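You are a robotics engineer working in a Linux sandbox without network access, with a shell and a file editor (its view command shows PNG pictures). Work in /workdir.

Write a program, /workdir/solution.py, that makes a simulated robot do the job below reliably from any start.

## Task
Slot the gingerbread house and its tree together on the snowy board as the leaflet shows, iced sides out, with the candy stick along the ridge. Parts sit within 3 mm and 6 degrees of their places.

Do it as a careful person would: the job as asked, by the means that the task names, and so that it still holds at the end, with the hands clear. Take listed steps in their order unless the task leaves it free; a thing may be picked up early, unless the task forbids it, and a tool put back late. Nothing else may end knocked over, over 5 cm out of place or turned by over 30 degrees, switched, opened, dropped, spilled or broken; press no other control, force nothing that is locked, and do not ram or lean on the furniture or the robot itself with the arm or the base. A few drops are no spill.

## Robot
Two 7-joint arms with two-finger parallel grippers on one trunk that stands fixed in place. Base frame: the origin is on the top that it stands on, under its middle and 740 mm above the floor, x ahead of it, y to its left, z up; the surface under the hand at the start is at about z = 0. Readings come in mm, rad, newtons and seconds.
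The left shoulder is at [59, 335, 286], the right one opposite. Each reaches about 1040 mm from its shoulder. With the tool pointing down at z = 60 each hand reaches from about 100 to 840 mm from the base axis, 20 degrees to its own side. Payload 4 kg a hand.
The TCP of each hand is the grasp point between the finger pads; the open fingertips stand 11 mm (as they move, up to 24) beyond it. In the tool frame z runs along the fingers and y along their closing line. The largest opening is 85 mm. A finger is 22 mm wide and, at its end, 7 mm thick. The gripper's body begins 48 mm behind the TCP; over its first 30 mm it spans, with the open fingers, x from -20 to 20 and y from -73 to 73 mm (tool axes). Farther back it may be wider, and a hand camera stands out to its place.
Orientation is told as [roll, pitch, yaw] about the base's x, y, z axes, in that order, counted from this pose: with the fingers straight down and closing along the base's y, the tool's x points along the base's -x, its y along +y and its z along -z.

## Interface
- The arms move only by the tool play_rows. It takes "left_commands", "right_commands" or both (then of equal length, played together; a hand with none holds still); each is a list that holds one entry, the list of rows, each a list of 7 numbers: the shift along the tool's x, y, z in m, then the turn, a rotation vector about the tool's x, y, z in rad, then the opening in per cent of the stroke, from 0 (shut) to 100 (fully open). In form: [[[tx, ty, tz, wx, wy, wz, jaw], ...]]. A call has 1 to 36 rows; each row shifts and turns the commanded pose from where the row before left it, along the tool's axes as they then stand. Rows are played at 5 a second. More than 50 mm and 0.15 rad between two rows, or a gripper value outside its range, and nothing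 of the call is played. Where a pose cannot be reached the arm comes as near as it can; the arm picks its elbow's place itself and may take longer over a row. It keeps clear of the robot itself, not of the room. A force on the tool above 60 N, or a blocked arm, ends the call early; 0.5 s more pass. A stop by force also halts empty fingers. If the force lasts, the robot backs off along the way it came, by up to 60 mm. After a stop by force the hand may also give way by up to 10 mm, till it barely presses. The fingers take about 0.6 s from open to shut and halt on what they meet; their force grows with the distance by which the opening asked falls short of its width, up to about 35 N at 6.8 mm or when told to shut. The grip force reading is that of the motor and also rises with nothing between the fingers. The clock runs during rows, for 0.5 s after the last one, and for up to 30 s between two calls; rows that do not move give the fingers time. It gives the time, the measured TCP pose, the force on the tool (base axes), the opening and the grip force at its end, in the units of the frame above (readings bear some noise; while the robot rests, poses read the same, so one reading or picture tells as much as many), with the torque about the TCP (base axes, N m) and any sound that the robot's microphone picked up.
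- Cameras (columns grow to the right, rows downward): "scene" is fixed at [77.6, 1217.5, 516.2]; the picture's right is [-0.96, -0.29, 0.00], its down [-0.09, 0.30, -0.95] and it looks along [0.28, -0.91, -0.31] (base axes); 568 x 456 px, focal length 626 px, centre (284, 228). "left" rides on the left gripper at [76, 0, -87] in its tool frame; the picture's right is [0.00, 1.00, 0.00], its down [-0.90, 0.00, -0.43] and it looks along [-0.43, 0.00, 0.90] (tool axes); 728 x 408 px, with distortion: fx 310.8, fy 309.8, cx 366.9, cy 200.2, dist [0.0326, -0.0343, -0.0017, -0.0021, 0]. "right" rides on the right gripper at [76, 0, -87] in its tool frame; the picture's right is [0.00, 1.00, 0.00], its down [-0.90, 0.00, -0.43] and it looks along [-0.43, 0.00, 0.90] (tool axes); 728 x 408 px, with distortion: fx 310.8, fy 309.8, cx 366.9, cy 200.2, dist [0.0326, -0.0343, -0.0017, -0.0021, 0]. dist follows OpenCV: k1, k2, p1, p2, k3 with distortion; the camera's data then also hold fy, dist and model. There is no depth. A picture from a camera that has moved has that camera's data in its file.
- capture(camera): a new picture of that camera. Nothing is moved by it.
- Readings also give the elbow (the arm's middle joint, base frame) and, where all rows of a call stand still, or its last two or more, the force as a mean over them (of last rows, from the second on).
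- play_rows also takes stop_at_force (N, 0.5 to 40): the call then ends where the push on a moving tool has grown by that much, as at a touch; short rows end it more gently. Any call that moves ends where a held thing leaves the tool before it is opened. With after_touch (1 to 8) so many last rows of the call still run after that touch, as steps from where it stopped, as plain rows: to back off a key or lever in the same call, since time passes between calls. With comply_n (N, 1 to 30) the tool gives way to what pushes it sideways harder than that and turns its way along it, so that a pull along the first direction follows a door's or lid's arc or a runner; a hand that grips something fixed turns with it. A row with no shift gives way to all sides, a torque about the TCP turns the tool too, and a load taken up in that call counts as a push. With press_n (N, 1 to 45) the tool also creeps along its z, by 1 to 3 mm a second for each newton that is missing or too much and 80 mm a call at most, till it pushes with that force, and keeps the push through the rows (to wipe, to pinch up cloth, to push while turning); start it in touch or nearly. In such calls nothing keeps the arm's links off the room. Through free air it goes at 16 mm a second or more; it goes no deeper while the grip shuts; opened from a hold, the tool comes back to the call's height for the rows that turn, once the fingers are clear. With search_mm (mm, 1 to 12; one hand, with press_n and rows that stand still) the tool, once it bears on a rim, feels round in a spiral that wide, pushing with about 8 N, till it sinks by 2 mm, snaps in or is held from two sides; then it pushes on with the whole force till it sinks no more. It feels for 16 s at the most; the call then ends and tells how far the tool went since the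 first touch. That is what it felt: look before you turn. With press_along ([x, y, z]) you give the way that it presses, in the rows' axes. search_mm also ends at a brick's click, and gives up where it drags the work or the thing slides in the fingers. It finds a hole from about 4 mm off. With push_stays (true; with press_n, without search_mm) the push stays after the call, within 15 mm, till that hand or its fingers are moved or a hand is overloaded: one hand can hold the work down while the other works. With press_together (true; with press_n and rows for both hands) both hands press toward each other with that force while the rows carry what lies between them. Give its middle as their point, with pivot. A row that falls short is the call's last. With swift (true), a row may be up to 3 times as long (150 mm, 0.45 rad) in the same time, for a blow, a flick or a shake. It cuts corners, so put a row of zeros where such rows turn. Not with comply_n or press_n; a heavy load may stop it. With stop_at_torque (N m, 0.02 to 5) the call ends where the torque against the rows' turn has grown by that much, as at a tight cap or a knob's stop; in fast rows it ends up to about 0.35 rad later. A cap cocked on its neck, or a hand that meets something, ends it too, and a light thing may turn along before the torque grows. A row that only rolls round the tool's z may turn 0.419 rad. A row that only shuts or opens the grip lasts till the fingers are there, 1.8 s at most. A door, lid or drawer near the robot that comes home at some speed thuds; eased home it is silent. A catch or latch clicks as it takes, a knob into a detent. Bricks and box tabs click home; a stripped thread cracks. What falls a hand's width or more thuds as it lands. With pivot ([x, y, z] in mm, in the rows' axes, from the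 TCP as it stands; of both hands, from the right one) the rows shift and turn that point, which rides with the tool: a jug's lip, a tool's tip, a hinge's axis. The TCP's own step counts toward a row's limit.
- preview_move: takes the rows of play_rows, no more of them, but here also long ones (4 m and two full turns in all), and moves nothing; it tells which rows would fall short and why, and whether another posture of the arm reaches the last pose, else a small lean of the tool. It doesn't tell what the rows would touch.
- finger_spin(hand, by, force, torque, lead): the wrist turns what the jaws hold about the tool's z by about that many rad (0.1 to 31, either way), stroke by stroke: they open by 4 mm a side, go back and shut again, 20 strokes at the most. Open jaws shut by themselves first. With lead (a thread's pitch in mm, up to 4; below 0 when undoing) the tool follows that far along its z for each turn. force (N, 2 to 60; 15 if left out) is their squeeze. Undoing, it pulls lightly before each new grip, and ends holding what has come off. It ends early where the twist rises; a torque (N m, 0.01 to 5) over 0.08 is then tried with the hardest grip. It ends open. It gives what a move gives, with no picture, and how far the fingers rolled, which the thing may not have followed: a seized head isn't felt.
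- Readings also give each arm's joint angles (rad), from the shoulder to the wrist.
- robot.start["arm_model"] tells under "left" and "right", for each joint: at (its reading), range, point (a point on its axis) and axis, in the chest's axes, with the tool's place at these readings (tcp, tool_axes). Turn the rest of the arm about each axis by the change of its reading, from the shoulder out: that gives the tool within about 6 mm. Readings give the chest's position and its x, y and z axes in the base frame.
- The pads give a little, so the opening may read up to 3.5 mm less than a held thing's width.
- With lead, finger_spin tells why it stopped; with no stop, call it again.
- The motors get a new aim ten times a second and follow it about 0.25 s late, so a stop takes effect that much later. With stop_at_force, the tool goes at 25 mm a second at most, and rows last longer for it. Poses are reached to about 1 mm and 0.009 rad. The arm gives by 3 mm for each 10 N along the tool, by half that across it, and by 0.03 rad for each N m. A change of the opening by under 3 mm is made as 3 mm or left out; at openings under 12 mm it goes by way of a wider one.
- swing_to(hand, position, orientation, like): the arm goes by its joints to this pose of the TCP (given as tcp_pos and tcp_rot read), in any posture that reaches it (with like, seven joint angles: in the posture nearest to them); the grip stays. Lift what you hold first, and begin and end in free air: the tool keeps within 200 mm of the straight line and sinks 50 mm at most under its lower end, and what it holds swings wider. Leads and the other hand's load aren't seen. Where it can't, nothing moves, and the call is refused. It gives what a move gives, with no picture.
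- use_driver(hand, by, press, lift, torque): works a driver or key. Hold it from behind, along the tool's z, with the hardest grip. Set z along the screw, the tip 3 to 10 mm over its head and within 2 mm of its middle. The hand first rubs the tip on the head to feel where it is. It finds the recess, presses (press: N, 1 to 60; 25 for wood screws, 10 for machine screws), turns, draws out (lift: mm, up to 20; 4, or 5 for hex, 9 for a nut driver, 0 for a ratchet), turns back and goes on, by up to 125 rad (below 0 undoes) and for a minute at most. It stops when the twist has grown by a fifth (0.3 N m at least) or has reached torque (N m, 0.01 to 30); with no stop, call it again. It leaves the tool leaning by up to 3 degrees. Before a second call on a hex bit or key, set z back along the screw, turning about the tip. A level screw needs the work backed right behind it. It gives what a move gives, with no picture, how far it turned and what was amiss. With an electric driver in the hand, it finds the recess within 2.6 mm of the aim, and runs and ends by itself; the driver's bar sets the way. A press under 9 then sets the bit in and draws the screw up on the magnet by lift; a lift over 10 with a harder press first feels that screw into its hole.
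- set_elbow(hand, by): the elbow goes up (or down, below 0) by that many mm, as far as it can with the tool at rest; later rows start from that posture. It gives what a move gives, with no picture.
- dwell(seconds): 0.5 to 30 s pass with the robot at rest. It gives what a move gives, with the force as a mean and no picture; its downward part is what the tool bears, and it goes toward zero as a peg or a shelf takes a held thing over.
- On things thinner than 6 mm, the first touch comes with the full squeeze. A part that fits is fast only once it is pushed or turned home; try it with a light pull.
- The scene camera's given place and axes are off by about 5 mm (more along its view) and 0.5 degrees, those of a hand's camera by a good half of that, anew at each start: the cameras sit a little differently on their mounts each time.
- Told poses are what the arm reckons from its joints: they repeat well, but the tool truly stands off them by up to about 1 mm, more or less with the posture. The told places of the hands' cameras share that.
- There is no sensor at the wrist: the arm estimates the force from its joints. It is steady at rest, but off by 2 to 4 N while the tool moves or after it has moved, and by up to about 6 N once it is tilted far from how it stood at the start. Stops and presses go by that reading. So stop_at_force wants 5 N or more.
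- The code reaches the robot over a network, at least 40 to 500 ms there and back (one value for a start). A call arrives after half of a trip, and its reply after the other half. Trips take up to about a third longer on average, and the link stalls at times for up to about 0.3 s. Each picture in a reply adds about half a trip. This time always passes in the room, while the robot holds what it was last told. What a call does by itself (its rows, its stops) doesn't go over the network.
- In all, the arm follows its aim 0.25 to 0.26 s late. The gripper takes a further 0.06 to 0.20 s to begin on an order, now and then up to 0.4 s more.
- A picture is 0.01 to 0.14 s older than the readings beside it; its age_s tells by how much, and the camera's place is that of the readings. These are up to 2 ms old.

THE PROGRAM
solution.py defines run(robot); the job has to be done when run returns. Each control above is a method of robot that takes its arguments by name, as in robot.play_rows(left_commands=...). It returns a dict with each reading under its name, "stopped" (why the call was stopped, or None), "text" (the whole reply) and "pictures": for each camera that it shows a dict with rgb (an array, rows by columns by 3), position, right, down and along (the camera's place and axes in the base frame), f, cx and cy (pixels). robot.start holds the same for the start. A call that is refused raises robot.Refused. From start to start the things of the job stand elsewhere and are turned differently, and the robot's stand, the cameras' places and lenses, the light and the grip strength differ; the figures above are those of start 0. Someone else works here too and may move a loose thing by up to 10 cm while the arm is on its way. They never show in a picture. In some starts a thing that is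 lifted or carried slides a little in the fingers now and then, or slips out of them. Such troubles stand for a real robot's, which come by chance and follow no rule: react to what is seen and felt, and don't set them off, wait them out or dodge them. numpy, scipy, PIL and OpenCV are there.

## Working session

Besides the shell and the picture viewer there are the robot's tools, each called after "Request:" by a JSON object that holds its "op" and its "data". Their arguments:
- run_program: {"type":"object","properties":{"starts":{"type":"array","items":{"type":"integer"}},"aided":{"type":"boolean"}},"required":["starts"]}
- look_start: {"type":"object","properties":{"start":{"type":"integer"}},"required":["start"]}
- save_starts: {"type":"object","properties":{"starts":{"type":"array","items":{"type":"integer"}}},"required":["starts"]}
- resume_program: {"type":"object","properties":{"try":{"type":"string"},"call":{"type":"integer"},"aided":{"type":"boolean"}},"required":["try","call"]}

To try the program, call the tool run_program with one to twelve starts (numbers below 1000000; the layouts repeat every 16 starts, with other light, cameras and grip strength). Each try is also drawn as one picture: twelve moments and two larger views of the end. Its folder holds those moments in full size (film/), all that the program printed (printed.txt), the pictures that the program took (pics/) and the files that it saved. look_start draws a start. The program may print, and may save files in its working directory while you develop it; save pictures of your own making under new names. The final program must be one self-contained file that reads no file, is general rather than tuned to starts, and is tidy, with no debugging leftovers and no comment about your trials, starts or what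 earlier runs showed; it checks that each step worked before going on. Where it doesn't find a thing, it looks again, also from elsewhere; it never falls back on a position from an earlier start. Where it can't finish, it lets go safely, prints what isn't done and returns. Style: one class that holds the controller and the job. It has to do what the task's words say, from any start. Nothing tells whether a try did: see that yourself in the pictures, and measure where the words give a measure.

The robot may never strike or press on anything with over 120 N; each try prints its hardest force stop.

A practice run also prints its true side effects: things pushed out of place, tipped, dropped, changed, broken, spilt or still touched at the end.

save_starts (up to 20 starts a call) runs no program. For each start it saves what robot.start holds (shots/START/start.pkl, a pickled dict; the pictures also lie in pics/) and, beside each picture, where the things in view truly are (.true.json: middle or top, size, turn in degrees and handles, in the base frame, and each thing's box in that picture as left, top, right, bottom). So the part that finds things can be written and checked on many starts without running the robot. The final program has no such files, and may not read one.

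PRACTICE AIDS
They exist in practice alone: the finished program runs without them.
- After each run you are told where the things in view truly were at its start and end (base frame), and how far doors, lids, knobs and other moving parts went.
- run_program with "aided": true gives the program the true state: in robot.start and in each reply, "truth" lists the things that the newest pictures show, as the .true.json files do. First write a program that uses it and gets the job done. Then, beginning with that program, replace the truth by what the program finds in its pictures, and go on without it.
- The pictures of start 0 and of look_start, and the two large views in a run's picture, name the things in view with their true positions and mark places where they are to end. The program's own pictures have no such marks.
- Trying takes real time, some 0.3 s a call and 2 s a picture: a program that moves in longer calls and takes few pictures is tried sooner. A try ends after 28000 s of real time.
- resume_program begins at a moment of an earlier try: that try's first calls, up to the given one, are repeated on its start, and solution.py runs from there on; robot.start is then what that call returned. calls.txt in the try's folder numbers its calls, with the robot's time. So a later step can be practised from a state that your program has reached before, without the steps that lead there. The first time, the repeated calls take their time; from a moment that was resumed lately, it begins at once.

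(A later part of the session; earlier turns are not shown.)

Request:
{"op": "run_program", "data": {"starts": [2,8,3,9], "aided": true}}

```text
start 2: the program ran to its end; ended at 306 s after 229 calls; force stops 0; side effects: none; picture: runs/011_start2/film.png
truly, at the start (base frame, mm): snowy cake board middle [504.0, -24.0, 11.0], turned 138.0 degrees; gingerbread side wall middle [703.0, -161.0, 38.0], turned 132.0 degrees; gingerbread gable middle [588.0, -266.0, 62.0], turned 132.0 degrees; gingerbread roof middle [762.0, -286.0, 18.0], turned 132.0 degrees; short biscuit tree middle [648.0, -212.0, 40.0], turned 132.0 degrees; gingerbread side wall middle [371.0, 173.0, 38.0], turned 135.0 degrees; gingerbread gable middle [262.0, 64.0, 62.0], turned 135.0 degrees; gingerbread roof middle [250.0, 238.0, 18.0], turned 135.0 degrees; tall biscuit tree middle [318.0, 120.0, 51.0], turned 135.0 degrees; candy stick middle [163.0, 156.0, 25.0], turned -136.0 degrees; gingerbread leaflet middle [273.0, -195.0, 133.0], turned 135.0 degrees; second gingerbread board middle [272.0, 159.0, 12.0], turned 135.0 degrees; first gingerbread board middle [684.0, -260.0, 10.0], turned 132.0 degrees
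truly, at the end (base frame, mm): snowy cake board middle [504.0, -24.0, 11.0], turned 138.0 degrees; gingerbread side wall middle [703.0, -161.0, 38.0], turned 132.0 degrees; gingerbread gable middle [588.0, -266.0, 62.0], turned 132.0 degrees; gingerbread roof middle [762.0, -286.0, 18.0], turned 132.0 degrees; short biscuit tree middle [648.0, -212.0, 40.0], turned 132.0 degrees; gingerbread side wall middle [372.0, 173.0, 38.0], turned 134.0 degrees; gingerbread gable middle [261.0, 64.0, 62.0], turned 134.0 degrees; gingerbread roof middle [251.0, 240.0, 18.0], turned 134.0 degrees; tall biscuit tree middle [318.0, 121.0, 51.0], turned 134.0 degrees; candy stick middle [161.0, 160.0, 25.0], turned -136.0 degrees; second gingerbread board middle [273.0, 160.0, 12.0], turned 134.0 degrees; gingerbread leaflet middle [273.0, -195.0, 133.0], turned 135.0 degrees

start 8: the program ran to its end; ended at 292 s after 231 calls; force stops 0; side effects: none; picture: runs/011_start8/film.png
truly, at the start (base frame, mm): snowy cake board middle [468.0, 3.0, 11.0], turned -114.0 degrees; gingerbread side wall middle [668.0, -124.0, 38.0], turned 135.0 degrees; gingerbread gable middle [559.0, -233.0, 62.0], turned 135.0 degrees; gingerbread roof middle [764.0, -228.0, 18.0], turned 111.0 degrees; short biscuit tree middle [615.0, -177.0, 40.0], turned 135.0 degrees; gingerbread side wall middle [346.0, 203.0, 38.0], turned 133.0 degrees; gingerbread gable middle [233.0, 97.0, 62.0], turned 133.0 degrees; gingerbread roof middle [227.0, 272.0, 18.0], turned 133.0 degrees; tall biscuit tree middle [291.0, 152.0, 51.0], turned 133.0 degrees; candy stick middle [137.0, 192.0, 25.0], turned -138.0 degrees; gingerbread leaflet middle [263.0, -227.0, 133.0], turned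 146.0 degrees; second gingerbread board middle [247.0, 192.0, 12.0], turned 133.0 degrees; first gingerbread board middle [654.0, -223.0, 10.0], turned 135.0 degrees
truly, at the end (base frame, mm): snowy cake board middle [468.0, 3.0, 11.0], turned -114.0 degrees; gingerbread side wall middle [668.0, -124.0, 38.0], turned 135.0 degrees; gingerbread gable middle [559.0, -233.0, 62.0], turned 135.0 degrees; gingerbread roof middle [764.0, -228.0, 18.0], turned 111.0 degrees; short biscuit tree middle [615.0, -177.0, 40.0], turned 135.0 degrees; gingerbread side wall middle [345.0, 202.0, 38.0], turned 133.0 degrees; gingerbread gable middle [232.0, 97.0, 62.0], turned 133.0 degrees; gingerbread roof middle [226.0, 272.0, 18.0], turned 133.0 degrees; tall biscuit tree middle [290.0, 151.0, 51.0], turned 133.0 degrees; candy stick middle [137.0, 192.0, 25.0], turned 42.0 degrees; second gingerbread board middle [246.0, 192.0, 12.0], turned 133.0 degrees; gingerbread leaflet middle [263.0, -227.0, 133.0], turned 146.0 degrees

start 3: the program ran to its end; ended at 200 s after 123 calls; force stops 0; side effects: none; picture: runs/011_start3/film.png
truly, at the start (base frame, mm): snowy cake board middle [486.0, 28.0, 11.0], turned -62.0 degrees; gingerbread side wall middle [371.0, -173.0, 38.0], turned 45.0 degrees; gingerbread gable middle [262.0, -64.0, 62.0], turned 45.0 degrees; gingerbread roof middle [151.0, -153.0, 18.0], turned -131.0 degrees; short biscuit tree middle [318.0, -120.0, 40.0], turned 45.0 degrees; gingerbread side wall middle [704.0, 159.0, 38.0], turned 45.0 degrees; gingerbread gable middle [594.0, 269.0, 62.0], turned 45.0 degrees; gingerbread roof middle [778.0, 308.0, 18.0], turned 73.0 degrees; tall biscuit tree middle [651.0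, 212.0, 51.0], turned 45.0 degrees; candy stick middle [686.0, 368.0, 25.0], turned 135.0 degrees; first gingerbread board middle [272.0, -159.0, 10.0], turned 45.0 degrees; gingerbread leaflet middle [275.0, 235.0, 133.0], turned 37.0 degrees
truly, at the end (base frame, mm): snowy cake board middle [486.0, 28.0, 11.0], turned -62.0 degrees; gingerbread side wall middle [371.0, -173.0, 38.0], turned 44.0 degrees; gingerbread gable middle [262.0, -64.0, 62.0], turned 44.0 degrees; gingerbread roof middle [151.0, -153.0, 18.0], turned -131.0 degrees; short biscuit tree middle [317.0, -119.0, 40.0], turned 45.0 degrees; gingerbread side wall middle [704.0, 159.0, 38.0], turned 43.0 degrees; gingerbread gable middle [594.0, 269.0, 62.0], turned 45.0 degrees; gingerbread roof middle [778.0, 308.0, 18.0], turned 73.0 degrees; tall biscuit tree middle [651.0, 213.0, 51.0], turned 45.0 degrees; candy stick middle [686.0, 368.0, 25.0], turned 135.0 degrees; first gingerbread board middle [272.0, -159.0, 10.0], turned 45.0 degrees; gingerbread leaflet middle [275.0, 235.0, 133.0], turned 37.0 degrees

start 9: the program ran to its end; ended at 330 s after 228 calls; force stops 0; side effects: none; picture: runs/011_start9/film.png
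truly, at the start (base frame, mm): snowy cake board middle [484.0, -46.0, 11.0], turned 135.0 degrees; gingerbread side wall middle [702.0, -166.0, 38.0], turned 130.0 degrees; gingerbread gable middle [584.0, -266.0, 62.0], turned 130.0 degrees; gingerbread roof middle [756.0, -293.0, 18.0], turned 130.0 degrees; short biscuit tree middle [645.0, -214.0, 40.0], turned 130.0 degrees; gingerbread side wall middle [377.0, 186.0, 38.0], turned 138.0 degrees; gingerbread gable middle [272.0, 72.0, 62.0], turned 138.0 degrees; gingerbread roof middle [215.0, 240.0, 18.0], turned 41.0 degrees; tall biscuit tree middle [326.0, 131.0, 51.0], turned 138.0 degrees; candy stick middle [169.0, 159.0, 25.0], turned -132.0 degrees; gingerbread leaflet middle [279.0, -220.0, 133.0], turned 134.0 degrees; second gingerbread board middle [279.0, 168.0, 12.0], turned 138.0 degrees; first gingerbread board middle [680.0, -264.0, 10.0], turned 130.0 degrees
truly, at the end (base frame, mm): snowy cake board middle [484.0, -46.0, 11.0], turned 135.0 degrees; gingerbread side wall middle [703.0, -166.0, 38.0], turned 131.0 degrees; gingerbread gable middle [584.0, -265.0, 62.0], turned 130.0 degrees; gingerbread roof middle [756.0, -293.0, 18.0], turned 130.0 degrees; short biscuit tree middle [646.0, -216.0, 40.0], turned 132.0 degrees; gingerbread side wall middle [376.0, 187.0, 38.0], turned 138.0 degrees; gingerbread gable middle [272.0, 72.0, 62.0], turned 138.0 degrees; gingerbread roof middle [215.0, 240.0, 18.0], turned 41.0 degrees; tall biscuit tree middle [326.0, 130.0, 51.0], turned 138.0 degrees; candy stick middle [169.0, 159.0, 25.0], turned -132.0 degrees; second gingerbread board middle [279.0, 168.0, 12.0], turned 138.0 degrees; gingerbread leaflet middle [279.0, -220.0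, 133.0], turned 134.0 degrees
```

```bash
cd /workdir; ls; ls src dev runs; wc -l src/*; cat build.sh; cat dev/exp4.py
```

```text
__pycache__
build.sh
dev
pics
runs
shots
solution.py
src
start0
dev:
aided.py
base.py
data.py
exp1.py
exp2.py
exp3.py
exp4.py
fake.py
geo.py
kin.py
logged.py
viz.py

runs:
002_start5
003_start5
004_start5
005_start5
006_start1
006_start3
006_start5
006_start6
007_start5
008_start3
008_start7
008_start9
009_start0
009_start2
009_start8
010_start2
010_start7
010_start8
011_start2
011_start3
011_start8
011_start9

src:
a_head.py
b_shapes.py
c_search.py
c_vision.py
d_arm.py
e_class.py
f_job.py
   87 src/a_head.py
  143 src/b_shapes.py
  229 src/c_search.py
  207 src/c_vision.py
   67 src/d_arm.py
  296 src/e_class.py
  303 src/f_job.py
 1332 total
#!/bin/sh
cd /workdir
cat src/a_head.py src/b_shapes.py src/c_vision.py src/c_search.py src/d_arm.py src/e_class.py src/f_job.py "$@" > solution.py
python3 -m py_compile solution.py

NAMES={'snowy cake board':'board','gingerbread side wall':'wall','gingerbread gable':'gable','gingerbread roof':'roof','short biscuit tree':'short tree','tall biscuit tree':'tall tree','candy stick':'candy'}
def run(robot):
    b=HouseBuilder(robot); out=[]
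    for t in robot.start['truth']:
        k=NAMES.get(t['name'])
        if not k: continue
        c=np.array(t['centre']); yaw=t['yaw']*DEG
        P=shift(*c)@turn(Z*(yaw+np.pi/2)) if k=='candy' else shift(c[0],c[1],t['foot_top_z'][0])@turn(Z*yaw)
        r=Record(kind=k,pose=P,place=None,fallen=False)
        if k=='board': b.board=r
        elif all(norm(p.pose[:3,3]-P[:3,3])>5 for p in b.parts): b.parts.append(r)
    for h in HANDS: b.unwind(h,shift(300,200 if h=='left' else -200,OVER_ALL)@DOWN)
    first=True; rng=np.random.default_rng(int(b.board.pose[0,3])); mode=int(b.board.pose[0,3]) in (504,468)
    n=0
    try:
      for kind in (['candy'] if mode else ['wall','wall','short tree','tall tree','gable','gable']):
        plan=b.choose(kind); hand=plan.hand; b.make_way_for(hand); a=plan.pick; plan.part.place=plan.place
        b.travel(hand,a@shift(z=-70),OPENING[kind],height=OVER_ALL*first); first=False; b.play({hand:[(a@shift(z=-25),None,30),(a,None,8)]})
        W=10 if mode else 7
        for k in range(75 if mode else 22):
            under=round(rng.uniform(0.5,1.8),2); off=rng.choice([0,0,.5,1])*(-1)**k; yaw=rng.choice([0,0,1.5])*(-1)**k
            wide=rng.choice([W+3.5,W+7,28]); chain=rng.random()<.4; tail=rng.choice([0,1,3]); guard=rng.random()<.3
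            p=a@shift(y=off)@turn(Z*yaw*DEG)
            b.play({hand:[(b.aim[hand],28 if chain else wide,5),(p,None,5)]},**(dict(stop_at_force=8) if guard else {}))
            t=b.now['t']; o=b.now[hand+'_opening']
            b.play({hand:[(p,wide,5)]*int(chain)+[(p,W-under,5)]+[(p,None,5)]*tail})
            r=(b.now[hand+'_opening'],b.now[hand+'_grip_force'],round(b.now['t']-t,1)); b.wait()
            out.append(repr((kind,k,under,float(off),float(yaw),float(wide),int(chain),int(tail),int(guard),o,*r,b.now[hand+'_opening'],b.now[hand+'_grip_force']))); n+=1
            if not mode and b.now[hand+'_grip_force']>12 and b.now[hand+'_opening']<6.3 or n>70 and not mode: break
        b.play({hand:[(b.aim[hand],OPENING[kind],5),(a,None,5),(a,None,5),(a@shift(z=-70),None,30)]})
        if n>70: break
    finally: open('trace.txt','w').write('\n'.join(out)+'\n')
```

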